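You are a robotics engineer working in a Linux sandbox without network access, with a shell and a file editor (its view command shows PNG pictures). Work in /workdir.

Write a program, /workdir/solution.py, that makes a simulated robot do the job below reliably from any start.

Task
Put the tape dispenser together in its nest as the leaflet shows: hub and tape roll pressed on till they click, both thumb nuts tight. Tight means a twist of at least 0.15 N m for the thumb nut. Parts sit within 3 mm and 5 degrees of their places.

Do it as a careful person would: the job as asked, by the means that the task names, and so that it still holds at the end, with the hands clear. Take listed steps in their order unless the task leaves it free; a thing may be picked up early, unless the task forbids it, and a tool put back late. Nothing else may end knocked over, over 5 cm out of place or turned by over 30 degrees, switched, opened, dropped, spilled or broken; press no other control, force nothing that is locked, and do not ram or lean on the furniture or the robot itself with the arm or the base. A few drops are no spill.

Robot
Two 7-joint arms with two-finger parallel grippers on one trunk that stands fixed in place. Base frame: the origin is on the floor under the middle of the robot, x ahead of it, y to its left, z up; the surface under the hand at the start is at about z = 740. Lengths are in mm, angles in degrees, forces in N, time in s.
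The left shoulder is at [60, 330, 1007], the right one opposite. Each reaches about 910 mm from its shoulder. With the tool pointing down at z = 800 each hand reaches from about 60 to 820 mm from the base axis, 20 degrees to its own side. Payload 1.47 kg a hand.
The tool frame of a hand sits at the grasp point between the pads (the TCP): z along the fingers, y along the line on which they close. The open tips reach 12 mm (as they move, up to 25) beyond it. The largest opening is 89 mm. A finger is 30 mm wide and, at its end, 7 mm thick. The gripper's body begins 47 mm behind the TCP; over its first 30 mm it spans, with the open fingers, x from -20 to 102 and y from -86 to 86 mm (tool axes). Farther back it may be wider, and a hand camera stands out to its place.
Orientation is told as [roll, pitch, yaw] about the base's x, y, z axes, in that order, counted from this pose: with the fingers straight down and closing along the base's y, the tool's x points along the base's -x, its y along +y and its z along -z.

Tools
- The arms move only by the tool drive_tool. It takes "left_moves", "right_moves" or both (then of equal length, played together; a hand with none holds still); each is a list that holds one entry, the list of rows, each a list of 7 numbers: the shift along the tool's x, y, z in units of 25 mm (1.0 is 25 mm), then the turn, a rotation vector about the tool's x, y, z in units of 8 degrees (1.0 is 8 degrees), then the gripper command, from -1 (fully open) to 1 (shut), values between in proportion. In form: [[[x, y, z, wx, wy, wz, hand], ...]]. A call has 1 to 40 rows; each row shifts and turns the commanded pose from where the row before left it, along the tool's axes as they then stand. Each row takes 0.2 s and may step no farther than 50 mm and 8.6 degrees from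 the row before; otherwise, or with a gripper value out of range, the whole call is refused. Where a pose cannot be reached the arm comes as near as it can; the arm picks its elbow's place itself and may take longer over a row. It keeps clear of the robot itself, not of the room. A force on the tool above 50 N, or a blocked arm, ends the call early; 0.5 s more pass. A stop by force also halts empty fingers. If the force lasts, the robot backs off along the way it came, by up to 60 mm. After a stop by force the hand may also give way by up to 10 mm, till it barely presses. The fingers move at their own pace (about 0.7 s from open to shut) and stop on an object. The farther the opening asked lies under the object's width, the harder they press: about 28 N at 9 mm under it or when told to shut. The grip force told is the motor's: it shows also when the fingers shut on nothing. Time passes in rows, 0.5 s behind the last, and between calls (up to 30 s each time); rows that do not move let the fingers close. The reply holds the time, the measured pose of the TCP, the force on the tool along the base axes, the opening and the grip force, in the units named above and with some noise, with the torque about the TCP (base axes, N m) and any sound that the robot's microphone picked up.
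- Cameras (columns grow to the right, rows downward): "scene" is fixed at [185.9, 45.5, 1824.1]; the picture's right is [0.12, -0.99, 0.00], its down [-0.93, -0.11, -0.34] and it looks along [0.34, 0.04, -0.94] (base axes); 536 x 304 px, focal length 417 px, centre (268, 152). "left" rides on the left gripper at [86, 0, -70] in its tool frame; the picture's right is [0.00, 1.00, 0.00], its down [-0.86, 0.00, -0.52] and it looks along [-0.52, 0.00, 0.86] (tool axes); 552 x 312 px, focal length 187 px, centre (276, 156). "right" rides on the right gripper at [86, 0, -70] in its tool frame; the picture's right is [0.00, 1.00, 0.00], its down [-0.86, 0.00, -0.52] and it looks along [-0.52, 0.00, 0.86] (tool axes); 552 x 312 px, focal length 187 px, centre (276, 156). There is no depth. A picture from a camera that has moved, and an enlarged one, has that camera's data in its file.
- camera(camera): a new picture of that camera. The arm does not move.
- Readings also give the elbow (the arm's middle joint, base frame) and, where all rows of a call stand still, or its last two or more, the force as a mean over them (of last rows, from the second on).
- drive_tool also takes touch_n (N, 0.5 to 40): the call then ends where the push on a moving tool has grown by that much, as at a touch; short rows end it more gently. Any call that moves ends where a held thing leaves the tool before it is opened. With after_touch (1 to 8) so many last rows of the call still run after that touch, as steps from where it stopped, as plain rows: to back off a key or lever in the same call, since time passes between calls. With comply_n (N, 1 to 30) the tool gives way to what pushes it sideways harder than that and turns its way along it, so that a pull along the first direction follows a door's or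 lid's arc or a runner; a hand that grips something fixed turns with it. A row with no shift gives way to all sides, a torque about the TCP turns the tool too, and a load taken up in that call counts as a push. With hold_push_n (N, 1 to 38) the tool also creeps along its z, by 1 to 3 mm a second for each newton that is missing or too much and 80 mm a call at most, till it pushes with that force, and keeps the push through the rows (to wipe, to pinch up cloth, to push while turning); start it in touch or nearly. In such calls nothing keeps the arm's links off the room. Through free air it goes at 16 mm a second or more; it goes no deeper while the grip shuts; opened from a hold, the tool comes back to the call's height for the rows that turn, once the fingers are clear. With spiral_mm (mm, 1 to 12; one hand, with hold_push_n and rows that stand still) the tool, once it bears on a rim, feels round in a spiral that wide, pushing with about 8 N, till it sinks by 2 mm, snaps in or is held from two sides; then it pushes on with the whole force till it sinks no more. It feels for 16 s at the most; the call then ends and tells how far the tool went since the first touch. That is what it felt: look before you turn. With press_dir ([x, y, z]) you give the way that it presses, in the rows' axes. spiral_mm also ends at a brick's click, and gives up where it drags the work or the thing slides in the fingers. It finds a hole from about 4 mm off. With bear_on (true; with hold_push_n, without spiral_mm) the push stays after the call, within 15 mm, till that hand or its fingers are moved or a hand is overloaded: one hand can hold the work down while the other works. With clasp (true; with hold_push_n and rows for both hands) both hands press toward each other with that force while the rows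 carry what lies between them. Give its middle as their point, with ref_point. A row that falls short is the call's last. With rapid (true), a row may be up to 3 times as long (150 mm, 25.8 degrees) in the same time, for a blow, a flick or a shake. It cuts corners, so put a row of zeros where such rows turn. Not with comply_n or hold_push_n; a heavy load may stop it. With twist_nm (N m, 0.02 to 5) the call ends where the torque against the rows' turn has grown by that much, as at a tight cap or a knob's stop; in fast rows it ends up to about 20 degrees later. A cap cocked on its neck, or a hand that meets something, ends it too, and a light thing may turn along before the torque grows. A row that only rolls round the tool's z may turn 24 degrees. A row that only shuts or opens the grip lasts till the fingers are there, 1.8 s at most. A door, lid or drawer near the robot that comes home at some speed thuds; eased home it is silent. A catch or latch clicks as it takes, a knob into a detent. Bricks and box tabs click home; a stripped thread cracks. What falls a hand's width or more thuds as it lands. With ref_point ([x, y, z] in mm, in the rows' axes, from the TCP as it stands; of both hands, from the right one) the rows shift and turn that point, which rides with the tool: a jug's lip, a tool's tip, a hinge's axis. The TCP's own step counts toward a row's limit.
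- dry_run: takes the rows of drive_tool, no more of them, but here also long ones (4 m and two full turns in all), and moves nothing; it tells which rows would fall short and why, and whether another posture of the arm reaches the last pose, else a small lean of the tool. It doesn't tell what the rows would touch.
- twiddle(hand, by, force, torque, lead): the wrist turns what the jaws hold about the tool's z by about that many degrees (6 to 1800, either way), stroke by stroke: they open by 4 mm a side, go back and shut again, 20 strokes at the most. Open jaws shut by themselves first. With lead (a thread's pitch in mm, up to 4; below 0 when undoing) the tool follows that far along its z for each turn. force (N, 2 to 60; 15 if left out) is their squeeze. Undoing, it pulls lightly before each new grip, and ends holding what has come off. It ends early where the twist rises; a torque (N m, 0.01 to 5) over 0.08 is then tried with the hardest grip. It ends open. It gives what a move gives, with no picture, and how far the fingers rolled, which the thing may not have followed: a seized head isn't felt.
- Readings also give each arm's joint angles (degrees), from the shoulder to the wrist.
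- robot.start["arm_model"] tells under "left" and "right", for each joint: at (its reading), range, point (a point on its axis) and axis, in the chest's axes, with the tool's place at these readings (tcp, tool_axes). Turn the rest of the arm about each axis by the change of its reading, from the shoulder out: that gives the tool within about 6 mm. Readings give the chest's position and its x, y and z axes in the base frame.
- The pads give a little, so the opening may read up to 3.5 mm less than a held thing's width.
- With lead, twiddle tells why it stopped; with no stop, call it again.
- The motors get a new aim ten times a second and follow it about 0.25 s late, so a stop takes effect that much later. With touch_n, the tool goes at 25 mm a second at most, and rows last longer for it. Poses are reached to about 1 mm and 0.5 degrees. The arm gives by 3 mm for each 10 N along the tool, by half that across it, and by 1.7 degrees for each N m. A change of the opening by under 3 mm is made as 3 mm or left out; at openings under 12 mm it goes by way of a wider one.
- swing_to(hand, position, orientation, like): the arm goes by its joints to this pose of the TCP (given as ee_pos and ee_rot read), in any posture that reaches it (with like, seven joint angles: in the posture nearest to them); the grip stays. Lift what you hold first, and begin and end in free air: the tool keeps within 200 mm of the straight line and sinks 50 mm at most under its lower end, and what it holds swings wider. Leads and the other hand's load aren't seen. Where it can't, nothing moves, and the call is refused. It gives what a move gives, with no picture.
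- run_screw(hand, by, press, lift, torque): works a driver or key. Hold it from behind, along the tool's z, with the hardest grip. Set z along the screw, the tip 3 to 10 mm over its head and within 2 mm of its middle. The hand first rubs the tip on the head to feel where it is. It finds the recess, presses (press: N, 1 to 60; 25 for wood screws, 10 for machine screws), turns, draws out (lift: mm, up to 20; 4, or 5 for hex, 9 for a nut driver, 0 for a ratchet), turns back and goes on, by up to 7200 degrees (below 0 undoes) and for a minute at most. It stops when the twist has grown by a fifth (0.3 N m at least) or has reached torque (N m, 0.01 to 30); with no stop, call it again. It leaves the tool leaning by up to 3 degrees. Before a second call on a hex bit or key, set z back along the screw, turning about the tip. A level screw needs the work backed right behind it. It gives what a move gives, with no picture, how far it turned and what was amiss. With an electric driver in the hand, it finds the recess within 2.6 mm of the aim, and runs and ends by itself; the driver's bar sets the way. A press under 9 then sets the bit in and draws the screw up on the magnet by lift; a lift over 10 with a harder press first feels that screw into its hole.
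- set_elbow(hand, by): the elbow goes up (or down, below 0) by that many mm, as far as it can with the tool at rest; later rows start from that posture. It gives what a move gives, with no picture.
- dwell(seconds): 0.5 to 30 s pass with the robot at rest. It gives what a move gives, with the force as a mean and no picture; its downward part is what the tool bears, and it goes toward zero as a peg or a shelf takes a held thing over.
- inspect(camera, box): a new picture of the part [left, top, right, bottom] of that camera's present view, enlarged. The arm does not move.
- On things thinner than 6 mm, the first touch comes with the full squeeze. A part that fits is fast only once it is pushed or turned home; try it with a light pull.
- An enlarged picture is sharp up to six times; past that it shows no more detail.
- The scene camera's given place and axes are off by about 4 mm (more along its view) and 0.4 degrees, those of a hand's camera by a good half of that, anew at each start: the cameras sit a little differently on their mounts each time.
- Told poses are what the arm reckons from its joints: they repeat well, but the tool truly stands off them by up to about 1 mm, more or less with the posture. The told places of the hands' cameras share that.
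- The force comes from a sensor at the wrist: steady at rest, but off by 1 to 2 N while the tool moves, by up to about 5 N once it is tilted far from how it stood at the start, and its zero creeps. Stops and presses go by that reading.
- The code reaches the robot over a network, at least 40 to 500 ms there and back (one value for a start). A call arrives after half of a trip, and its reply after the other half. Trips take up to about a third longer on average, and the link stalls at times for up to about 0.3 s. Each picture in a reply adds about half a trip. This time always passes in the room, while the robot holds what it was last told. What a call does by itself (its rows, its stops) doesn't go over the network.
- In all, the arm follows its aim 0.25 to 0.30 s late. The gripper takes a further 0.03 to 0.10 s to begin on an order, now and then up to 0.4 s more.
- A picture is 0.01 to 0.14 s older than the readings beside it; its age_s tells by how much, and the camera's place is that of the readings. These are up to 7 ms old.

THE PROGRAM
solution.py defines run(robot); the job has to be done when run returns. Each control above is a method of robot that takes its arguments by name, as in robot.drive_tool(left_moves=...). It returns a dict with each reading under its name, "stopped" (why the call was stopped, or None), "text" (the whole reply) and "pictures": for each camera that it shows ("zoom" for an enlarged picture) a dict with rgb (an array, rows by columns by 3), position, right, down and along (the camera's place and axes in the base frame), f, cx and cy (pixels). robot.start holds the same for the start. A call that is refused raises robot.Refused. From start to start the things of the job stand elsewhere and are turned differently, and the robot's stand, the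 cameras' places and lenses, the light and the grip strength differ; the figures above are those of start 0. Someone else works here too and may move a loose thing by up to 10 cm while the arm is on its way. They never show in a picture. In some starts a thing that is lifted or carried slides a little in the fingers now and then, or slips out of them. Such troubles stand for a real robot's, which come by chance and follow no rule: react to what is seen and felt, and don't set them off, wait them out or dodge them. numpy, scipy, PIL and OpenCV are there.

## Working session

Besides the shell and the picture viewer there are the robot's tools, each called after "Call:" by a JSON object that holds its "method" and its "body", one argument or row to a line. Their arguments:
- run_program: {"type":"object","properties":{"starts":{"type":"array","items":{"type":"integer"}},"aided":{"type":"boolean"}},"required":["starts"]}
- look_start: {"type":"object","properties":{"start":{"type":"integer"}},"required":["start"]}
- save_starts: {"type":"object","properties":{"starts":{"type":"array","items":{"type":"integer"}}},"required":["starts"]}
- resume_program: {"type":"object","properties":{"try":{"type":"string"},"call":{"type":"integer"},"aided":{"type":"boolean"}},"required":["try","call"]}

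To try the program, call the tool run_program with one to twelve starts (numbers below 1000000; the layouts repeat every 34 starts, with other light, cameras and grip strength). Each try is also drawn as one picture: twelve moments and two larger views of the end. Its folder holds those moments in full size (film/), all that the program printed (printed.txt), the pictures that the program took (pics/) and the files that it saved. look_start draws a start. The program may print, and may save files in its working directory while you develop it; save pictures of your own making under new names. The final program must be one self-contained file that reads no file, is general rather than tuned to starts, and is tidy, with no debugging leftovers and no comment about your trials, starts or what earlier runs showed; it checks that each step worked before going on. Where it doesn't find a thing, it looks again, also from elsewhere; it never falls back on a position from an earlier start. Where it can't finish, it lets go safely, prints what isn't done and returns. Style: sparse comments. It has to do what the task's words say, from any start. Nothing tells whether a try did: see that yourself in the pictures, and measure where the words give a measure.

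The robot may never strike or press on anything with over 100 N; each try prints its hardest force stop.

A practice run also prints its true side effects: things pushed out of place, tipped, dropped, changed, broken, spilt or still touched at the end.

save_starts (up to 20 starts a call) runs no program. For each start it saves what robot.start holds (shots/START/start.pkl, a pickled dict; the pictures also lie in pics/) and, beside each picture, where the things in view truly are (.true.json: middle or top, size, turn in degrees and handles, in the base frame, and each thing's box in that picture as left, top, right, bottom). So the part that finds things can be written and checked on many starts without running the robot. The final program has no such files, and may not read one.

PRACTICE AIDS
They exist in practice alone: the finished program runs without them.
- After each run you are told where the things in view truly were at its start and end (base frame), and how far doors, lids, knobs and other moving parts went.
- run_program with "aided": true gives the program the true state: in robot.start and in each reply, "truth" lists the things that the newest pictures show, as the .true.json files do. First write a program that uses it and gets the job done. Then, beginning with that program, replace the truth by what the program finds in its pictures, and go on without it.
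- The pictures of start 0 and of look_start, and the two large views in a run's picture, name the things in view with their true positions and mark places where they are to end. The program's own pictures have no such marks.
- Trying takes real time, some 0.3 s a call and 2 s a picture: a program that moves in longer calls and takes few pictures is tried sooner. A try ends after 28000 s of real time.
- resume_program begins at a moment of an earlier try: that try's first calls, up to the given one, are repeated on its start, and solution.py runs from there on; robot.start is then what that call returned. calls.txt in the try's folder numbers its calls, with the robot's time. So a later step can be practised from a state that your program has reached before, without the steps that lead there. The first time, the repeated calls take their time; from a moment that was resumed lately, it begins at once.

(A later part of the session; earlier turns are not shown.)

Call:
{"method": "run_program", "body": {
  "starts": [34,35,36,37,38,39,40,41,42,43,44,45],
  "aided": true
}}

```text
start 34: the program ran to its end; ended at 36 s after 22 calls; force stops 0; side effects: none; picture: runs/008_start34/film.png
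truly, at the start (base frame, mm): dispenser frame middle [442.0, 373.0, 776.0], turned 23.0 degrees; guide sleeve middle [660.0, 330.0, 765.0], turned 39.0 degrees; rubber roller middle [737.0, 173.0, 765.0], turned -19.0 degrees; palm cover middle [714.0, -111.0, 765.0], turned -177.0 degrees; side plate middle [755.0, -232.0, 746.0], turned 87.0 degrees; roll hub middle [448.0, 120.0, 759.0], turned 40.0 degrees; spare tape roll middle [507.0, -72.0, 764.0], turned -115.0 degrees; thumb nut middle [607.0, -115.0, 746.0], turned -11.0 degrees; thumb nut middle [607.0, -63.0, 746.0], turned 28.0 degrees; plate rest middle [710.0, -30.0, 747.0], turned -90.0 degrees
truly, at the end (base frame, mm): dispenser frame middle [442.0, 373.0, 776.0], turned 23.0 degrees; guide sleeve middle [660.0, 330.0, 765.0], turned 39.0 degrees; rubber roller middle [737.0, 173.0, 765.0], turned -19.0 degrees; palm cover middle [714.0, -111.0, 765.0], turned -177.0 degrees; side plate middle [755.0, -232.0, 746.0], turned 87.0 degrees; roll hub middle [448.0, 120.0, 759.0], turned 40.0 degrees; spare tape roll middle [507.0, -72.0, 764.0], turned -115.0 degrees; thumb nut middle [607.0, -115.0, 746.0], turned -11.0 degrees; thumb nut middle [607.0, -63.0, 746.0], turned 28.0 degrees
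park t 7.1 [379.3, 419.8, 1039.9] [0.0, 0.1, -179.9] q [-14.6, -28.9, -0.9, 132.1, -0.4, 76.7, -15.2] F [0.2, 0.0, 0.1] gap 88.9 None
park t 10.5 [380.8, -418.9, 1040.2] [0.0, 0.0, 179.9] q [-15.8, -28.6, 0.2, 131.7, 0.1, 76.9, -15.5] F [-0.2, -0.1, 0.1] gap 88.9 None
 t 11.9 [345.3, 300.1, 1039.8] [0.1, 14.6, -179.8] q [-8.3, -53.1, 10.8, 149.5, 9.6, 68.5, -2.9] F [0.6, 0.1, 0.2] gap 88.9 None
 t 13.6 [525.4, 300.0, 1040.5] [0.0, 14.8, 180.0] q [-13.1, -14.3, 15.7, 123.7, 3.8, 55.3, 0.8] F [0.5, 0.1, -0.2] gap 88.9 None
 t 15.9 [695.2, 299.2, 1043.6] [0.0, 15.2, 179.9] q [-10.3, 20.1, 16.6, 83.9, -7.8, 61.8, 7.3] F [0.7, 0.0, 0.1] gap 88.9 None
 t 18.9 [635.1, 1.1, 1038.0] [-0.1, 15.2, 179.9] q [16.4, 29.4, 23.2, 71.5, -21.4, 69.6, 41.2] F [0.4, 0.3, 0.1] gap 88.9 None
 t 24.0 [345.4, -300.3, 1039.4] [-0.1, 14.9, 179.8] q [-8.2, -53.3, 10.7, 149.8, 9.4, 68.3, -2.8] F [0.0, -0.3, 0.1] gap 88.9 None
 t 26.3 [524.5, -300.2, 1041.1] [0.0, 15.1, -179.7] q [-12.7, -14.7, 15.3, 124.1, 4.0, 55.0, 0.4] F [-0.1, 0.0, 0.0] gap 88.9 None
 t 28.7 [694.7, -300.3, 1041.2] [0.0, 15.0, 179.9] q [-10.1, 20.1, 16.1, 84.2, -7.5, 61.6, 7.2] F [0.1, 0.1, 0.1] gap 88.9 None
 t 32.2 [406.4, -0.2, 1038.3] [0.1, 15.0, 179.9] q [5.7, -10.7, 39.6, 117.5, -4.5, 60.4, 47.4] F [0.0, 0.1, 0.2] gap 88.9 None

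start 35: the program ran to its end; ended at 37 s after 22 calls; force stops 0; side effects: none; picture: runs/008_start35/film.png
truly, at the start (base frame, mm): dispenser frame middle [508.0, 196.0, 776.0], turned 164.0 degrees; guide sleeve middle [731.0, 35.0, 765.0], turned 141.0 degrees; rubber roller middle [727.0, 143.0, 765.0], turned -16.0 degrees; palm cover middle [712.0, -44.0, 765.0], turned -46.0 degrees; side plate middle [751.0, -403.0, 746.0], turned 23.0 degrees; roll hub middle [562.0, -166.0, 759.0], turned -26.0 degrees; spare tape roll middle [425.0, -300.0, 764.0], turned -72.0 degrees; thumb nut middle [730.0, -259.0, 746.0], turned -86.0 degrees; thumb nut middle [571.0, -342.0, 746.0], turned 13.0 degrees; plate rest middle [710.0, -180.0, 747.0], turned -90.0 degrees
truly, at the end (base frame, mm): dispenser frame middle [508.0, 196.0, 776.0], turned 164.0 degrees; guide sleeve middle [731.0, 35.0, 765.0], turned 141.0 degrees; rubber roller middle [727.0, 143.0, 765.0], turned -16.0 degrees; palm cover middle [712.0, -44.0, 765.0], turned -46.0 degrees; side plate middle [751.0, -403.0, 746.0], turned 23.0 degrees; roll hub middle [562.0, -166.0, 759.0], turned -26.0 degrees; spare tape roll middle [425.0, -300.0, 764.0], turned -72.0 degrees; thumb nut middle [730.0, -259.0, 746.0], turned -86.0 degrees; thumb nut middle [571.0, -342.0, 746.0], turned 13.0 degrees
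park t 6.5 [380.3, 419.9, 1040.0] [-0.1, 0.1, 179.9] q [-15.7, -28.7, 0.1, 131.9, 0.0, 76.8, -15.7] F [0.1, 0.1, -0.1] gap 88.8 None
park t 10.2 [380.0, -419.8, 1039.7] [0.0, -0.1, -179.9] q [-16.0, -28.6, 0.3, 131.8, 0.1, 76.9, -15.9] F [0.3, 0.0, 0.3] gap 88.8 None
 t 11.8 [344.6, 299.9, 1040.4] [0.2, 14.8, -179.8] q [-8.1, -53.4, 10.7, 149.7, 9.5, 68.5, -2.7] F [1.2, 0.8, -0.4] gap 88.8 None
 t 14.2 [525.6, 299.8, 1039.7] [-0.1, 14.9, 179.7] q [-12.7, -14.3, 15.3, 123.9, 3.7, 55.0, 0.6] F [0.5, 0.8, -0.3] gap 88.8 None
 t 16.2 [695.0, 300.4, 1042.1] [0.1, 15.2, -179.8] q [-10.0, 20.0, 16.0, 84.3, -7.4, 61.4, 7.3] F [1.4, 0.7, -0.1] gap 88.8 None
 t 19.6 [635.3, 0.8, 1038.8] [0.0, 14.7, 179.9] q [16.8, 29.7, 22.8, 70.7, -20.9, 70.3, 40.7] F [0.7, 0.8, -0.4] gap 88.8 None
 t 25.3 [344.8, -300.0, 1039.0] [0.1, 15.0, 179.6] q [-8.4, -53.6, 11.1, 149.9, 9.6, 68.3, -2.6] F [0.1, -0.1, 0.0] gap 88.8 None
 t 27.7 [526.5, -299.3, 1041.5] [0.1, 14.9, -179.8] q [-13.2, -14.1, 15.8, 123.4, 3.7, 55.4, 0.8] F [0.1, 0.2, 0.0] gap 88.8 None
 t 29.8 [694.0, -300.1, 1039.5] [-0.2, 15.1, -179.9] q [-10.6, 19.9, 16.7, 84.9, -7.4, 61.1, 7.0] F [0.0, -0.3, 0.1] gap 88.8 None
 t 33.0 [405.7, 0.4, 1041.1] [0.2, 15.0, 180.0] q [8.6, -10.4, 37.1, 117.0, -5.3, 61.0, 48.0] F [0.1, 0.0, 0.0] gap 88.8 None

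start 36: the program ran to its end; ended at 38 s after 22 calls; force stops 0; side effects: none; picture: runs/008_start36/film.png
truly, at the start (base frame, mm): dispenser frame middle [641.0, 434.0, 776.0], turned 40.0 degrees; guide sleeve middle [736.0, 228.0, 765.0], turned 123.0 degrees; rubber roller middle [489.0, 271.0, 765.0], turned 81.0 degrees; palm cover middle [593.0, 275.0, 765.0], turned 84.0 degrees; side plate middle [439.0, 34.0, 746.0], turned -118.0 degrees; roll hub middle [499.0, -133.0, 759.0], turned 23.0 degrees; spare tape roll middle [746.0, -325.0, 764.0], turned 6.0 degrees; thumb nut middle [736.0, -159.0, 746.0], turned -131.0 degrees; thumb nut middle [633.0, -119.0, 746.0], turned 177.0 degrees
truly, at the end (base frame, mm): dispenser frame middle [641.0, 434.0, 776.0], turned 40.0 degrees; guide sleeve middle [736.0, 228.0, 765.0], turned 123.0 degrees; rubber roller middle [489.0, 271.0, 765.0], turned 81.0 degrees; palm cover middle [593.0, 275.0, 765.0], turned 84.0 degrees; side plate middle [439.0, 34.0, 746.0], turned -118.0 degrees; roll hub middle [499.0, -133.0, 759.0], turned 23.0 degrees; spare tape roll middle [746.0, -325.0, 764.0], turned 6.0 degrees; thumb nut middle [736.0, -159.0, 746.0], turned -131.0 degrees; thumb nut middle [633.0, -119.0, 746.0], turned 177.0 degrees
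park t 6.5 [379.7, 419.9, 1039.6] [0.1, 0.1, -179.9] q [-15.5, -28.8, -0.2, 132.0, 0.0, 76.7, -15.6] F [0.0, -0.1, 0.2] gap 88.8 None
park t 10.7 [380.0, -420.3, 1040.0] [0.0, 0.0, -180.0] q [-15.3, -28.7, -0.4, 131.9, -0.2, 76.8, -15.6] F [-0.1, -0.1, -0.2] gap 88.8 None
 t 12.0 [344.3, 300.1, 1039.6] [-0.3, 14.8, -179.8] q [-7.9, -53.4, 10.8, 149.8, 9.1, 68.5, -2.4] F [-0.4, 0.2, 0.0] gap 88.8 None
 t 14.7 [526.1, 298.8, 1040.7] [0.3, 14.9, 179.8] q [-13.4, -14.2, 16.0, 123.6, 4.3, 55.2, 0.3] F [-0.1, 0.0, 0.1] gap 88.8 None
 t 16.6 [695.2, 299.9, 1040.1] [-0.1, 15.0, -179.9] q [-10.4, 20.3, 16.6, 84.1, -8.0, 61.6, 7.6] F [0.0, -0.1, -0.2] gap 88.8 None
 t 19.7 [635.3, 2.6, 1040.2] [-0.2, 15.1, -179.8] q [18.1, 28.9, 20.6, 71.4, -19.9, 69.7, 40.5] F [0.0, -0.3, 0.1] gap 88.8 None
 t 25.0 [344.7, -300.0, 1039.6] [0.0, 15.0, 179.8] q [-8.6, -53.7, 11.2, 149.9, 9.8, 68.3, -3.0] F [0.1, 0.0, 0.0] gap 88.8 None
 t 27.8 [524.3, -299.0, 1042.1] [0.1, 15.2, -179.6] q [-13.3, -14.8, 16.0, 124.0, 4.1, 55.1, 0.4] F [0.0, -0.4, 0.2] gap 88.8 None
 t 30.3 [696.2, -300.4, 1039.9] [0.1, 14.9, 179.9] q [-10.5, 20.6, 16.7, 83.8, -8.0, 61.7, 7.5] F [-0.1, -0.2, 0.0] gap 88.8 None
 t 34.0 [405.5, 0.2, 1040.5] [0.1, 14.9, 179.9] q [8.7, -10.4, 36.9, 117.2, -5.1, 60.9, 47.9] F [-0.1, -0.1, 0.0] gap 88.8 None

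start 37: the program ran to its end; ended at 30 s after 22 calls; force stops 0; side effects: none; picture: runs/008_start37/film.png
truly, at the start (base frame, mm): dispenser frame middle [398.0, 258.0, 776.0], turned -114.0 degrees; guide sleeve middle [552.0, 180.0, 765.0], turned -32.0 degrees; rubber roller middle [740.0, 52.0, 765.0], turned 108.0 degrees; palm cover middle [632.0, 182.0, 765.0], turned 56.0 degrees; side plate middle [579.0, -212.0, 758.0], turned 102.0 degrees; roll hub middle [513.0, -389.0, 759.0], turned -98.0 degrees; spare tape roll middle [430.0, -65.0, 764.0], turned 40.0 degrees; thumb nut middle [411.0, -187.0, 746.0], turned 99.0 degrees; thumb nut middle [660.0, -141.0, 746.0], turned 76.0 degrees; plate rest middle [616.0, -230.0, 747.0], turned -98.0 degrees
truly, at the end (base frame, mm): dispenser frame middle [398.0, 258.0, 776.0], turned -114.0 degrees; guide sleeve middle [552.0, 180.0, 765.0], turned -32.0 degrees; rubber roller middle [740.0, 52.0, 765.0], turned 108.0 degrees; palm cover middle [632.0, 182.0, 765.0], turned 56.0 degrees; side plate middle [579.0, -212.0, 758.0], turned 102.0 degrees; roll hub middle [513.0, -389.0, 759.0], turned -98.0 degrees; spare tape roll middle [430.0, -65.0, 764.0], turned 40.0 degrees; thumb nut middle [411.0, -187.0, 746.0], turned 99.0 degrees; thumb nut middle [660.0, -141.0, 746.0], turned 76.0 degrees; plate rest middle [616.0, -230.0, 747.0], turned -98.0 degrees
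park t 6.3 [379.6, 420.1, 1039.7] [0.1, 0.2, -179.8] q [-16.1, -29.0, 0.2, 132.2, 0.2, 76.6, -15.8] F [-0.3, -0.4, -0.2] gap 88.8 None
park t 9.6 [380.1, -420.2, 1039.4] [0.0, -0.1, 179.9] q [-16.3, -28.6, 0.5, 131.9, 0.2, 76.8, -15.9] F [0.2, -0.1, 0.1] gap 88.8 None
 t 10.8 [344.5, 299.8, 1039.5] [-0.2, 14.8, 179.7] q [-8.2, -53.5, 10.9, 149.8, 9.4, 68.4, -3.1] F [0.2, 0.0, 0.1] gap 88.8 None
 t 12.5 [525.8, 300.8, 1040.1] [0.2, 14.8, -179.8] q [-13.0, -14.3, 15.4, 123.8, 3.9, 55.2, 0.8] F [0.2, 0.0, 0.6] gap 88.8 None
 t 14.0 [695.7, 299.3, 1041.4] [-0.1, 14.9, -179.9] q [-10.0, 20.4, 16.2, 83.7, -7.8, 61.9, 7.5] F [0.3, -0.2, 0.8] gap 88.8 None
 t 16.3 [633.2, 0.2, 1038.9] [-0.2, 15.0, -179.9] q [16.7, 29.2, 22.9, 71.6, -21.2, 69.9, 41.3] F [0.3, 0.0, 0.0] gap 88.8 None
 t 21.2 [344.4, -299.7, 1040.0] [0.4, 15.2, 179.9] q [-8.5, -54.0, 11.3, 150.0, 9.6, 68.3, -2.8] F [0.4, -0.1, 0.2] gap 88.8 None
 t 23.0 [526.2, -300.0, 1039.6] [-0.5, 15.0, -179.8] q [-13.2, -14.2, 15.5, 123.8, 4.5, 55.0, 0.0] F [-0.1, -0.1, 0.0] gap 88.8 None
 t 24.5 [695.1, -299.5, 1041.6] [-0.1, 14.7, 179.9] q [-10.2, 20.5, 16.4, 83.5, -7.6, 62.3, 7.3] F [0.0, -0.1, 1.0] gap 88.8 None
 t 27.2 [404.7, -1.0, 1036.6] [0.2, 15.1, 179.9] q [9.0, -10.6, 36.7, 118.0, -5.3, 60.2, 48.2] F [0.5, -0.2, -0.2] gap 88.8 None

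start 38: the program ran to its end; ended at 34 s after 22 calls; force stops 0; side effects: none; picture: runs/008_start38/film.png
truly, at the start (base frame, mm): dispenser frame middle [642.0, 376.0, 776.0], turned -178.0 degrees; guide sleeve middle [508.0, 119.0, 765.0], turned -9.0 degrees; rubber roller middle [459.0, 166.0, 765.0], turned 176.0 degrees; palm cover middle [587.0, 254.0, 765.0], turned -156.0 degrees; side plate middle [681.0, -420.0, 746.0], turned -120.0 degrees; roll hub middle [417.0, -13.0, 759.0], turned 27.0 degrees; spare tape roll middle [410.0, -265.0, 764.0], turned 159.0 degrees; thumb nut middle [616.0, -275.0, 746.0], turned -68.0 degrees; thumb nut middle [745.0, -355.0, 746.0], turned -29.0 degrees; plate rest middle [710.0, -130.0, 747.0], turned -90.0 degrees
truly, at the end (base frame, mm): dispenser frame middle [642.0, 376.0, 776.0], turned -178.0 degrees; guide sleeve middle [508.0, 119.0, 765.0], turned -9.0 degrees; rubber roller middle [459.0, 166.0, 765.0], turned 176.0 degrees; palm cover middle [587.0, 254.0, 765.0], turned -156.0 degrees; side plate middle [681.0, -420.0, 746.0], turned -120.0 degrees; roll hub middle [417.0, -13.0, 759.0], turned 27.0 degrees; spare tape roll middle [410.0, -265.0, 764.0], turned 159.0 degrees; thumb nut middle [616.0, -275.0, 746.0], turned -68.0 degrees; thumb nut middle [745.0, -355.0, 746.0], turned -29.0 degrees
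park t 8.1 [379.9, 419.3, 1040.3] [-0.3, 0.2, -180.0] q [-16.9, -29.0, 1.2, 132.0, 0.4, 76.7, -16.0] F [0.1, -0.1, -0.1] gap 88.8 None
park t 11.5 [380.1, -420.0, 1039.9] [0.0, 0.0, 179.7] q [-16.2, -28.7, 0.4, 131.9, 0.2, 76.8, -15.6] F [0.0, 0.1, -0.1] gap 88.8 None
 t 12.9 [344.7, 299.8, 1039.7] [0.1, 14.7, -179.9] q [-9.1, -53.5, 11.3, 149.7, 10.2, 68.7, -3.5] F [-0.3, 0.2, -0.7] gap 88.8 None
 t 14.8 [525.5, 300.2, 1040.6] [0.3, 14.8, -179.9] q [-14.0, -14.3, 16.3, 123.6, 4.4, 55.4, 0.5] F [-0.3, 0.0, -0.7] gap 88.8 None
 t 17.2 [694.8, 299.3, 1042.4] [0.2, 15.0, -180.0] q [-10.9, 20.2, 17.2, 83.9, -7.8, 61.8, 7.4] F [-0.2, 0.0, -0.5] gap 88.8 None
 t 19.4 [635.3, 0.5, 1039.3] [-0.3, 15.5, 180.0] q [18.2, 29.1, 20.8, 71.5, -20.5, 69.4, 40.8] F [0.0, 0.7, -0.2] gap 88.8 None
 t 24.6 [345.0, -300.1, 1039.7] [0.0, 15.2, 180.0] q [-8.3, -53.7, 10.9, 150.0, 9.7, 68.2, -3.1] F [0.5, 0.1, 0.2] gap 88.8 None
 t 26.4 [525.2, -299.0, 1040.1] [-0.1, 14.7, -180.0] q [-13.2, -14.2, 15.8, 123.6, 3.9, 55.4, 0.8] F [0.9, 0.3, 0.4] gap 88.8 None
 t 28.0 [695.6, -299.4, 1041.5] [-0.1, 14.7, -180.0] q [-10.2, 20.6, 16.5, 83.3, -7.7, 62.3, 7.2] F [0.5, 0.9, 1.0] gap 88.8 None
 t 30.8 [403.5, -1.6, 1035.3] [0.5, 15.4, -179.9] q [8.7, -11.1, 37.2, 118.6, -5.5, 59.9, 48.2] F [0.9, 0.3, -0.4] gap 88.8 None

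start 39: the program ran to its end; ended at 45 s after 22 calls; force stops 0; side effects: none; picture: runs/008_start39/film.png
truly, at the start (base frame, mm): dispenser frame middle [520.0, 271.0, 776.0], turned -34.0 degrees; guide sleeve middle [734.0, 177.0, 765.0], turned 175.0 degrees; rubber roller middle [733.0, 302.0, 765.0], turned 75.0 degrees; palm cover middle [709.0, 6.0, 765.0], turned 119.0 degrees; side plate middle [719.0, -212.0, 757.0], turned 68.0 degrees; roll hub middle [444.0, 93.0, 759.0], turned 74.0 degrees; spare tape roll middle [480.0, -321.0, 764.0], turned 106.0 degrees; thumb nut middle [548.0, -203.0, 746.0], turned 177.0 degrees; thumb nut middle [664.0, -310.0, 746.0], turned -72.0 degrees; plate rest middle [665.0, -190.0, 747.0], turned -59.0 degrees
truly, at the end (base frame, mm): dispenser frame middle [520.0, 271.0, 776.0], turned -34.0 degrees; guide sleeve middle [734.0, 177.0, 765.0], turned 175.0 degrees; rubber roller middle [733.0, 302.0, 765.0], turned 75.0 degrees; palm cover middle [709.0, 6.0, 765.0], turned 119.0 degrees; side plate middle [719.0, -212.0, 757.0], turned 68.0 degrees; roll hub middle [444.0, 93.0, 759.0], turned 74.0 degrees; spare tape roll middle [480.0, -321.0, 764.0], turned 106.0 degrees; thumb nut middle [548.0, -203.0, 746.0], turned 177.0 degrees; thumb nut middle [664.0, -310.0, 746.0], turned -72.0 degrees
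park t 8.5 [380.5, 420.1, 1040.0] [-0.1, 0.2, 179.9] q [-16.1, -28.8, 0.3, 132.0, 0.1, 76.7, -15.9] F [0.3, -0.3, 0.1] gap 88.7 None
park t 12.2 [380.6, -420.4, 1040.2] [-0.3, -0.2, 179.8] q [-16.0, -28.4, 0.1, 131.5, 0.3, 77.1, -15.8] F [-0.2, 0.1, 0.2] gap 88.7 None
 t 13.8 [344.7, 300.0, 1040.2] [0.0, 15.0, -179.8] q [-8.5, -53.6, 11.0, 149.8, 9.7, 68.4, -2.9] F [0.4, 0.1, 0.1] gap 88.7 None
 t 17.2 [524.1, 299.4, 1041.0] [0.1, 15.0, -179.8] q [-13.2, -14.7, 15.8, 124.0, 4.1, 55.2, 0.9] F [0.5, -0.4, -0.3] gap 88.7 None
 t 20.3 [695.6, 299.2, 1039.7] [0.1, 14.8, 179.6] q [-10.4, 20.4, 16.6, 83.9, -7.6, 61.8, 6.8] F [0.4, -0.3, 0.0] gap 88.7 None
 t 23.2 [636.9, 0.8, 1039.9] [-0.3, 15.3, -179.6] q [17.2, 29.8, 22.5, 70.5, -21.6, 70.2, 41.6] F [0.8, 0.0, 0.0] gap 88.7 None
 t 29.4 [344.0, -300.2, 1039.1] [0.5, 15.2, -179.8] q [-8.2, -53.9, 11.1, 150.1, 9.3, 68.1, -2.9] F [-0.5, -0.5, 0.4] gap 88.7 None
 t 32.8 [524.7, -299.7, 1040.5] [-0.2, 14.9, -179.8] q [-12.8, -14.5, 15.3, 124.0, 4.1, 55.1, 0.4] F [0.0, -0.2, 0.5] gap 88.7 None
 t 35.9 [695.9, -301.2, 1040.8] [-0.2, 15.1, 179.8] q [-10.1, 20.3, 16.1, 84.0, -7.4, 61.5, 7.1] F [0.0, -0.2, 0.2] gap 88.7 None
 t 40.3 [405.8, 0.4, 1038.6] [0.3, 15.0, 180.0] q [9.2, -10.2, 36.6, 117.3, -5.6, 60.7, 48.3] F [-0.3, 0.0, 0.9] gap 88.7 None

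start 40: the program ran to its end; ended at 42 s after 22 calls; force stops 0; side effects: none; picture: runs/008_start40/film.png
truly, at the start (base frame, mm): dispenser frame middle [536.0, 366.0, 776.0], turned -23.0 degrees; guide sleeve middle [740.0, 43.0, 765.0], turned 64.0 degrees; rubber roller middle [450.0, -9.0, 765.0], turned 177.0 degrees; palm cover middle [709.0, 183.0, 765.0], turned -125.0 degrees; side plate middle [776.0, -253.0, 752.0], turned 41.0 degrees; roll hub middle [341.0, -30.0, 759.0], turned 150.0 degrees; spare tape roll middle [576.0, -303.0, 764.0], turned -28.0 degrees; thumb nut middle [342.0, -218.0, 746.0], turned 39.0 degrees; thumb nut middle [748.0, -264.0, 746.0], turned -109.0 degrees; plate rest middle [710.0, -130.0, 747.0], turned -90.0 degrees
truly, at the end (base frame, mm): dispenser frame middle [536.0, 366.0, 776.0], turned -23.0 degrees; guide sleeve middle [740.0, 43.0, 765.0], turned 64.0 degrees; rubber roller middle [450.0, -9.0, 765.0], turned 177.0 degrees; palm cover middle [709.0, 183.0, 765.0], turned -125.0 degrees; side plate middle [776.0, -253.0, 752.0], turned 41.0 degrees; roll hub middle [341.0, -30.0, 759.0], turned 150.0 degrees; spare tape roll middle [576.0, -303.0, 764.0], turned -28.0 degrees; thumb nut middle [342.0, -218.0, 746.0], turned 39.0 degrees; thumb nut middle [748.0, -264.0, 746.0], turned -109.0 degrees
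park t 7.5 [379.7, 420.0, 1039.8] [0.0, 0.1, -179.8] q [-15.7, -28.9, 0.0, 132.1, 0.0, 76.7, -15.5] F [-0.2, -0.1, -0.1] gap 88.9 None
park t 11.1 [380.1, -420.2, 1039.9] [-0.2, 0.1, 179.9] q [-16.1, -28.7, 0.1, 131.9, 0.3, 76.8, -15.9] F [-0.2, 0.0, -0.2] gap 88.9 None
 t 12.8 [345.0, 300.0, 1040.3] [-0.1, 14.8, 180.0] q [-8.0, -53.3, 10.7, 149.7, 9.2, 68.5, -2.8] F [-0.1, 0.2, 0.0] gap 88.9 None
 t 15.4 [524.8, 299.6, 1039.0] [0.0, 14.8, 180.0] q [-12.7, -14.3, 15.3, 123.9, 3.7, 55.2, 1.0] F [-0.4, -0.1, -0.1] gap 88.9 None
 t 18.5 [694.4, 300.5, 1042.6] [0.2, 15.3, -180.0] q [-10.2, 19.8, 16.1, 84.5, -7.2, 61.3, 6.9] F [-0.1, 0.1, 0.0] gap 88.9 None
 t 22.1 [635.8, 0.1, 1038.6] [-0.2, 15.1, 179.8] q [16.8, 29.8, 23.0, 70.9, -21.4, 70.0, 41.0] F [-0.1, 0.4, 0.3] gap 88.9 None
 t 28.1 [344.7, -299.8, 1039.1] [0.4, 14.8, 179.9] q [-8.3, -53.5, 11.3, 149.8, 9.3, 68.4, -2.6] F [-0.3, 0.3, -0.4] gap 88.9 None
 t 31.2 [524.4, -299.5, 1042.1] [-0.2, 15.1, -179.8] q [-12.9, -14.7, 15.4, 124.0, 4.2, 55.2, 0.3] F [-0.4, 0.0, -0.1] gap 88.9 None
 t 34.3 [695.6, -300.4, 1040.0] [0.1, 15.1, 179.8] q [-10.0, 20.2, 16.1, 84.2, -7.8, 61.4, 7.5] F [-0.7, -0.1, 0.0] gap 88.9 None
 t 38.5 [405.3, -1.5, 1039.9] [-0.1, 14.8, -179.9] q [5.2, -11.4, 39.8, 117.6, -3.5, 60.5, 46.4] F [-0.3, -0.2, -0.2] gap 88.9 None

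start 41: the program ran to its end; ended at 35 s after 22 calls; force stops 0; side effects: none; picture: runs/008_start41/film.png
truly, at the start (base frame, mm): dispenser frame middle [521.0, 251.0, 776.0], turned -4.0 degrees; guide sleeve middle [679.0, 126.0, 765.0], turned -78.0 degrees; rubber roller middle [669.0, 219.0, 765.0], turned -55.0 degrees; palm cover middle [779.0, 165.0, 765.0], turned -103.0 degrees; side plate middle [749.0, 11.0, 754.0], turned -91.0 degrees; roll hub middle [479.0, 69.0, 759.0], turned -67.0 degrees; spare tape roll middle [495.0, -259.0, 764.0], turned -72.0 degrees; thumb nut middle [564.0, -153.0, 746.0], turned -25.0 degrees; thumb nut middle [684.0, -197.0, 746.0], turned 74.0 degrees
truly, at the end (base frame, mm): dispenser frame middle [521.0, 251.0, 776.0], turned -4.0 degrees; guide sleeve middle [679.0, 126.0, 765.0], turned -78.0 degrees; rubber roller middle [669.0, 219.0, 765.0], turned -55.0 degrees; palm cover middle [779.0, 165.0, 765.0], turned -103.0 degrees; side plate middle [749.0, 11.0, 754.0], turned -91.0 degrees; roll hub middle [479.0, 69.0, 759.0], turned -67.0 degrees; spare tape roll middle [495.0, -259.0, 764.0], turned -72.0 degrees; thumb nut middle [564.0, -153.0, 746.0], turned -25.0 degrees; thumb nut middle [684.0, -197.0, 746.0], turned 74.0 degrees
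park t 6.4 [380.2, 419.8, 1039.8] [0.1, -0.1, 180.0] q [-15.3, -28.6, -0.3, 131.8, -0.1, 76.9, -15.6] F [0.0, 0.3, 0.1] gap 88.7 None
park t 10.0 [380.0, -420.4, 1040.3] [0.2, -0.1, -180.0] q [-15.5, -28.7, -0.1, 131.8, -0.2, 76.9, -15.6] F [0.1, 0.0, 0.0] gap 88.7 None
 t 11.2 [345.0, 299.8, 1039.7] [-0.5, 15.2, -180.0] q [-8.7, -53.9, 11.5, 150.0, 9.7, 68.2, -3.0] F [-0.1, 0.2, -0.2] gap 88.7 None
 t 13.2 [525.9, 299.8, 1039.1] [0.4, 15.0, -179.9] q [-13.4, -14.3, 15.8, 124.0, 4.4, 54.8, 0.4] F [-0.1, 0.1, -0.2] gap 88.7 None
 t 15.6 [694.1, 301.2, 1041.3] [0.0, 14.7, -180.0] q [-10.4, 20.3, 16.6, 83.8, -7.7, 62.2, 7.2] F [0.0, 0.1, -0.1] gap 88.7 None
 t 18.6 [635.3, 0.5, 1039.7] [0.1, 15.1, -179.8] q [18.3, 29.2, 20.4, 71.1, -19.7, 69.6, 40.5] F [0.4, 0.1, -0.1] gap 88.7 None
 t 23.7 [344.7, -300.1, 1039.3] [-0.2, 15.0, 179.7] q [-7.9, -53.6, 10.5, 150.0, 9.4, 68.2, -2.6] F [-0.1, -0.1, -0.5] gap 88.7 None
 t 26.3 [525.0, -299.3, 1042.4] [0.0, 15.1, -179.9] q [-13.6, -14.7, 16.2, 123.8, 4.2, 55.2, 0.5] F [-0.3, 0.5, -0.7] gap 88.7 None
 t 28.1 [695.5, -299.7, 1038.5] [0.0, 14.9, -179.8] q [-10.8, 20.4, 17.1, 84.3, -8.0, 61.4, 7.2] F [0.0, 0.2, -0.4] gap 88.7 None
 t 31.7 [406.6, 0.3, 1039.9] [0.0, 15.1, -179.9] q [8.2, -10.4, 37.3, 117.3, -5.1, 60.5, 47.7] F [-0.3, 0.8, -0.3] gap 88.7 None

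start 42: the program ran to its end; ended at 43 s after 22 calls; force stops 0; side effects: none; picture: runs/008_start42/film.png
truly, at the start (base frame, mm): dispenser frame middle [655.0, 170.0, 776.0], turned -179.0 degrees; guide sleeve middle [461.0, 24.0, 765.0], turned -127.0 degrees; rubber roller middle [641.0, 292.0, 765.0], turned 177.0 degrees; palm cover middle [496.0, 124.0, 765.0], turned 178.0 degrees; side plate middle [497.0, -67.0, 753.0], turned 46.0 degrees; roll hub middle [578.0, -251.0, 759.0], turned 177.0 degrees; spare tape roll middle [453.0, -327.0, 764.0], turned 108.0 degrees; thumb nut middle [443.0, -200.0, 746.0], turned -159.0 degrees; thumb nut middle [815.0, -326.0, 746.0], turned -27.0 degrees
truly, at the end (base frame, mm): dispenser frame middle [655.0, 170.0, 776.0], turned -179.0 degrees; guide sleeve middle [461.0, 24.0, 765.0], turned -127.0 degrees; rubber roller middle [641.0, 292.0, 765.0], turned 177.0 degrees; palm cover middle [496.0, 124.0, 765.0], turned 178.0 degrees; side plate middle [497.0, -67.0, 753.0], turned 46.0 degrees; roll hub middle [578.0, -251.0, 759.0], turned 177.0 degrees; spare tape roll middle [453.0, -327.0, 764.0], turned 108.0 degrees; thumb nut middle [443.0, -200.0, 746.0], turned -159.0 degrees; thumb nut middle [815.0, -326.0, 746.0], turned -27.0 degrees
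park t 7.5 [380.0, 420.4, 1040.1] [-0.1, 0.1, -179.9] q [-14.7, -28.7, -0.8, 131.8, -0.4, 76.8, -15.3] F [-0.1, -0.1, 0.1] gap 89.0 None
park t 11.3 [379.6, -419.9, 1039.9] [-0.2, 0.1, -180.0] q [-14.8, -28.9, -0.8, 132.0, -0.2, 76.8, -15.5] F [-0.3, -0.2, 0.3] gap 89.0 None
 t 12.8 [344.7, 299.7, 1039.7] [0.1, 14.9, -179.8] q [-8.5, -53.6, 11.0, 149.8, 9.8, 68.4, -3.0] F [0.1, -0.1, -0.1] gap 89.0 None
 t 15.4 [525.4, 299.3, 1040.3] [0.0, 14.7, -180.0] q [-13.3, -14.2, 16.0, 123.7, 3.8, 55.3, 1.0] F [0.1, 0.0, -0.1] gap 89.0 None
 t 18.5 [695.0, 299.6, 1042.7] [0.1, 15.3, 179.6] q [-10.6, 19.9, 16.7, 84.3, -7.5, 61.4, 6.8] F [0.1, 0.0, -0.2] gap 89.0 None
 t 22.1 [637.0, 0.7, 1038.5] [-0.1, 15.1, 180.0] q [16.6, 30.0, 23.2, 70.6, -21.5, 70.1, 41.1] F [0.2, 0.0, 0.2] gap 89.0 None
 t 28.1 [345.0, -299.6, 1039.9] [0.6, 14.9, -180.0] q [-7.4, -53.3, 10.7, 149.7, 8.6, 68.3, -1.9] F [0.0, -0.1, -0.7] gap 89.0 None
 t 31.4 [524.5, -300.4, 1040.5] [-0.5, 15.0, 179.8] q [-11.8, -14.5, 14.2, 124.1, 4.1, 55.0, 0.7] F [-0.2, 0.1, -0.2] gap 89.0 None
 t 34.4 [694.9, -299.3, 1041.3] [0.2, 15.1, -180.0] q [-8.9, 19.9, 14.9, 84.3, -7.3, 61.4, 7.1] F [0.5, -0.1, -0.4] gap 89.0 None
 t 38.7 [406.3, -1.4, 1039.0] [-0.2, 15.0, -179.7] q [10.4, -10.6, 35.0, 117.8, -5.1, 60.2, 47.3] F [0.1, -0.1, -0.5] gap 89.0 None

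start 43: the program ran to its end; ended at 44 s after 22 calls; force stops 0; side effects: none; picture: runs/008_start43/film.png
truly, at the start (base frame, mm): dispenser frame middle [384.0, 275.0, 776.0], turned 100.0 degrees; guide sleeve middle [726.0, 101.0, 765.0], turned -21.0 degrees; rubber roller middle [703.0, 276.0, 765.0], turned 168.0 degrees; palm cover middle [613.0, 504.0, 765.0], turned 134.0 degrees; side plate middle [678.0, -185.0, 746.0], turned 142.0 degrees; roll hub middle [406.0, 101.0, 759.0], turned 135.0 degrees; spare tape roll middle [464.0, -234.0, 764.0], turned -9.0 degrees; thumb nut middle [497.0, 102.0, 746.0], turned -166.0 degrees; thumb nut middle [737.0, 43.0, 746.0], turned -126.0 degrees; plate rest middle [710.0, -30.0, 747.0], turned -90.0 degrees
truly, at the end (base frame, mm): dispenser frame middle [384.0, 275.0, 776.0], turned 100.0 degrees; guide sleeve middle [726.0, 101.0, 765.0], turned -21.0 degrees; rubber roller middle [703.0, 276.0, 765.0], turned 168.0 degrees; palm cover middle [613.0, 504.0, 765.0], turned 134.0 degrees; side plate middle [678.0, -185.0, 746.0], turned 142.0 degrees; roll hub middle [406.0, 101.0, 759.0], turned 135.0 degrees; spare tape roll middle [464.0, -234.0, 764.0], turned -9.0 degrees; thumb nut middle [497.0, 102.0, 746.0], turned -166.0 degrees; thumb nut middle [737.0, 43.0, 746.0], turned -126.0 degrees
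park t 7.6 [380.2, 420.1, 1040.2] [-0.1, -0.1, -179.9] q [-15.9, -28.6, 0.3, 131.8, 0.0, 77.0, -15.6] F [-0.1, -0.1, 0.2] gap 88.8 None
park t 11.8 [379.9, -419.8, 1039.9] [-0.1, 0.2, 179.8] q [-15.0, -28.9, -0.6, 132.1, -0.2, 76.6, -15.2] F [0.1, -0.3, -0.3] gap 88.8 None
 t 13.5 [344.9, 299.7, 1039.7] [-0.2, 15.0, -180.0] q [-8.2, -53.5, 11.0, 149.8, 9.4, 68.3, -2.7] F [-0.1, 0.2, -0.3] gap 88.8 None
 t 16.1 [525.4, 299.9, 1041.3] [0.2, 15.0, -179.9] q [-12.9, -14.4, 15.3, 123.8, 4.1, 55.2, 0.7] F [-0.1, 0.1, 0.3] gap 88.8 None
 t 19.2 [693.8, 300.4, 1041.4] [0.3, 15.2, -179.9] q [-10.2, 19.8, 16.1, 84.7, -7.2, 61.3, 7.0] F [0.1, -0.2, 0.2] gap 88.8 None
 t 23.1 [635.4, -0.6, 1037.8] [-0.3, 14.9, 179.9] q [17.1, 30.0, 22.7, 70.5, -21.3, 70.4, 41.1] F [-0.2, 0.2, 0.1] gap 88.8 None
 t 29.5 [345.0, -301.2, 1039.9] [0.3, 14.9, -179.9] q [-8.6, -53.4, 11.0, 149.7, 9.4, 68.4, -3.2] F [0.5, 0.1, 0.1] gap 88.8 None
 t 33.0 [523.9, -299.7, 1040.2] [-0.1, 15.1, 179.9] q [-13.2, -14.8, 15.7, 124.3, 4.2, 55.0, 0.6] F [0.5, -0.5, 0.1] gap 88.8 None
 t 35.6 [694.5, -299.1, 1038.4] [-0.2, 14.5, -180.0] q [-10.4, 20.5, 16.6, 83.9, -7.6, 62.1, 7.2] F [0.3, -0.1, -0.4] gap 88.8 None
 t 40.0 [406.3, -1.5, 1038.3] [0.0, 15.5, -179.9] q [8.5, -10.9, 36.9, 118.1, -5.1, 59.9, 47.7] F [0.3, -0.3, 0.1] gap 88.8 None

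start 44: the program ran to its end; ended at 41 s after 22 calls; force stops 0; side effects: none; picture: runs/008_start44/film.png
truly, at the start (base frame, mm): dispenser frame middle [416.0, 262.0, 776.0], turned -143.0 degrees; guide sleeve middle [556.0, 239.0, 765.0], turned 126.0 degrees; rubber roller middle [731.0, 214.0, 765.0], turned -168.0 degrees; palm cover middle [726.0, 89.0, 765.0], turned 161.0 degrees; side plate middle [364.0, -199.0, 746.0], turned 56.0 degrees; roll hub middle [495.0, -119.0, 759.0], turned 26.0 degrees; spare tape roll middle [584.0, -340.0, 764.0], turned 0.0 degrees; thumb nut middle [748.0, -318.0, 746.0], turned 178.0 degrees; thumb nut middle [598.0, -257.0, 746.0], turned -106.0 degrees
truly, at the end (base frame, mm): dispenser frame middle [416.0, 262.0, 776.0], turned -143.0 degrees; guide sleeve middle [556.0, 239.0, 765.0], turned 126.0 degrees; rubber roller middle [731.0, 214.0, 765.0], turned -168.0 degrees; palm cover middle [726.0, 89.0, 765.0], turned 161.0 degrees; side plate middle [364.0, -199.0, 746.0], turned 56.0 degrees; roll hub middle [495.0, -119.0, 759.0], turned 26.0 degrees; spare tape roll middle [584.0, -340.0, 764.0], turned 0.0 degrees; thumb nut middle [748.0, -318.0, 746.0], turned 178.0 degrees; thumb nut middle [598.0, -257.0, 746.0], turned -106.0 degrees
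park t 7.1 [379.9, 419.9, 1040.0] [0.0, 0.0, -180.0] q [-15.6, -28.7, 0.0, 131.9, 0.0, 76.8, -15.6] F [0.5, 0.1, 0.5] gap 88.8 None
park t 10.6 [379.9, -420.0, 1039.6] [0.1, 0.1, 180.0] q [-15.7, -28.9, 0.1, 132.1, 0.0, 76.6, -15.7] F [-0.3, -0.1, -0.2] gap 88.8 None
 t 12.1 [344.9, 299.4, 1039.6] [-0.2, 15.0, -180.0] q [-8.0, -53.5, 10.9, 149.8, 9.3, 68.2, -2.5] F [-0.1, -0.2, 0.2] gap 88.8 None
 t 15.2 [524.4, 301.0, 1041.6] [0.0, 14.9, -179.9] q [-12.7, -14.6, 15.1, 123.9, 3.8, 55.3, 0.8] F [0.3, 0.3, 0.5] gap 88.8 None
 t 18.1 [695.2, 299.3, 1040.6] [0.4, 15.1, -179.9] q [-10.1, 20.1, 16.1, 84.3, -7.1, 61.3, 7.0] F [-0.3, -0.1, 0.3] gap 88.8 None
 t 21.6 [636.2, 0.6, 1038.3] [0.1, 15.0, 179.9] q [16.7, 29.6, 22.9, 71.1, -21.0, 69.7, 40.8] F [0.0, -0.1, 0.2] gap 88.8 None
 t 27.3 [344.8, -300.5, 1040.1] [0.4, 14.8, 179.9] q [-8.2, -53.4, 11.0, 149.6, 9.1, 68.5, -2.5] F [-0.4, 0.2, -0.1] gap 88.8 None
 t 30.4 [524.3, -298.2, 1041.5] [-0.4, 15.2, -179.8] q [-12.5, -14.8, 15.1, 124.2, 4.4, 54.9, 0.4] F [-0.2, 0.2, 0.2] gap 88.8 None
 t 32.5 [695.0, -300.2, 1038.4] [0.0, 15.0, 179.8] q [-9.8, 20.2, 15.8, 84.5, -7.5, 61.3, 7.4] F [-0.5, 0.2, 0.0] gap 88.8 None
 t 36.8 [405.7, -1.0, 1042.1] [-0.2, 14.9, -179.9] q [5.4, -11.4, 39.6, 117.4, -3.7, 60.7, 46.5] F [-0.5, 0.8, 0.1] gap 88.8 None

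start 45: the program ran to its end; ended at 32 s after 22 calls; force stops 0; side effects: none; picture: runs/008_start45/film.png
truly, at the start (base frame, mm): dispenser frame middle [599.0, 468.0, 776.0], turned 41.0 degrees; guide sleeve middle [516.0, 264.0, 765.0], turned -70.0 degrees; rubber roller middle [388.0, 252.0, 765.0], turned 14.0 degrees; palm cover middle [724.0, 307.0, 765.0], turned 103.0 degrees; side plate middle [596.0, -82.0, 746.0], turned -108.0 degrees; roll hub middle [760.0, -235.0, 759.0], turned -155.0 degrees; spare tape roll middle [459.0, -177.0, 764.0], turned -153.0 degrees; thumb nut middle [458.0, 20.0, 746.0], turned 87.0 degrees; thumb nut middle [731.0, -5.0, 746.0], turned 179.0 degrees; plate rest middle [710.0, -80.0, 747.0], turned -90.0 degrees
truly, at the end (base frame, mm): dispenser frame middle [599.0, 468.0, 776.0], turned 41.0 degrees; guide sleeve middle [516.0, 264.0, 765.0], turned -70.0 degrees; rubber roller middle [388.0, 252.0, 765.0], turned 14.0 degrees; palm cover middle [724.0, 307.0, 765.0], turned 103.0 degrees; side plate middle [596.0, -82.0, 746.0], turned -108.0 degrees; roll hub middle [760.0, -235.0, 759.0], turned -155.0 degrees; spare tape roll middle [459.0, -177.0, 764.0], turned -153.0 degrees; thumb nut middle [458.0, 20.0, 746.0], turned 87.0 degrees; thumb nut middle [731.0, -5.0, 746.0], turned 179.0 degrees
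park t 5.5 [380.4, 420.5, 1039.5] [0.0, 0.0, 180.0] q [-16.0, -28.6, 0.2, 131.8, 0.1, 76.8, -15.9] F [0.0, 0.0, 0.0] gap 88.8 None
park t 9.2 [380.2, -420.1, 1040.1] [-0.1, 0.0, 179.8] q [-16.2, -28.7, 0.3, 131.8, 0.2, 76.9, -15.7] F [0.2, -0.4, 0.0] gap 88.8 None
 t 10.4 [344.7, 299.8, 1039.9] [-0.3, 15.0, -179.9] q [-8.3, -53.6, 11.2, 149.8, 9.4, 68.3, -2.6] F [-0.5, -0.6, -0.6] gap 88.8 None
 t 12.1 [526.6, 300.0, 1040.2] [0.0, 15.0, -179.9] q [-13.1, -14.1, 15.6, 123.7, 3.8, 55.0, 0.9] F [-0.2, -0.6, 0.1] gap 88.8 None
 t 13.7 [694.3, 299.2, 1039.9] [0.2, 14.8, -180.0] q [-10.3, 20.2, 16.5, 84.2, -7.4, 61.7, 7.2] F [-0.3, -0.7, -0.3] gap 88.8 None
 t 16.6 [634.3, 1.1, 1041.3] [0.2, 15.4, 179.9] q [18.2, 28.5, 20.4, 72.0, -19.5, 69.0, 40.2] F [-0.1, -0.3, -0.2] gap 88.8 None
 t 21.7 [343.8, -300.0, 1040.0] [0.1, 15.1, -180.0] q [-8.3, -53.9, 10.9, 150.0, 9.6, 68.4, -3.1] F [-0.1, -0.2, 0.3] gap 88.8 None
 t 24.1 [525.6, -299.6, 1040.6] [-0.1, 15.0, -180.0] q [-13.1, -14.3, 15.7, 123.8, 3.9, 55.1, 0.7] F [0.1, 0.0, 0.2] gap 88.8 None
 t 25.8 [695.0, -299.3, 1038.1] [-0.1, 14.8, -179.9] q [-10.3, 20.4, 16.5, 84.3, -7.7, 61.5, 7.2] F [0.0, 0.0, -0.3] gap 88.8 None
 t 28.6 [403.9, -0.3, 1041.0] [0.0, 15.0, -179.9] q [8.9, -11.0, 36.7, 117.6, -4.8, 60.7, 47.6] F [-0.2, 0.2, 0.3] gap 88.8 None
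```

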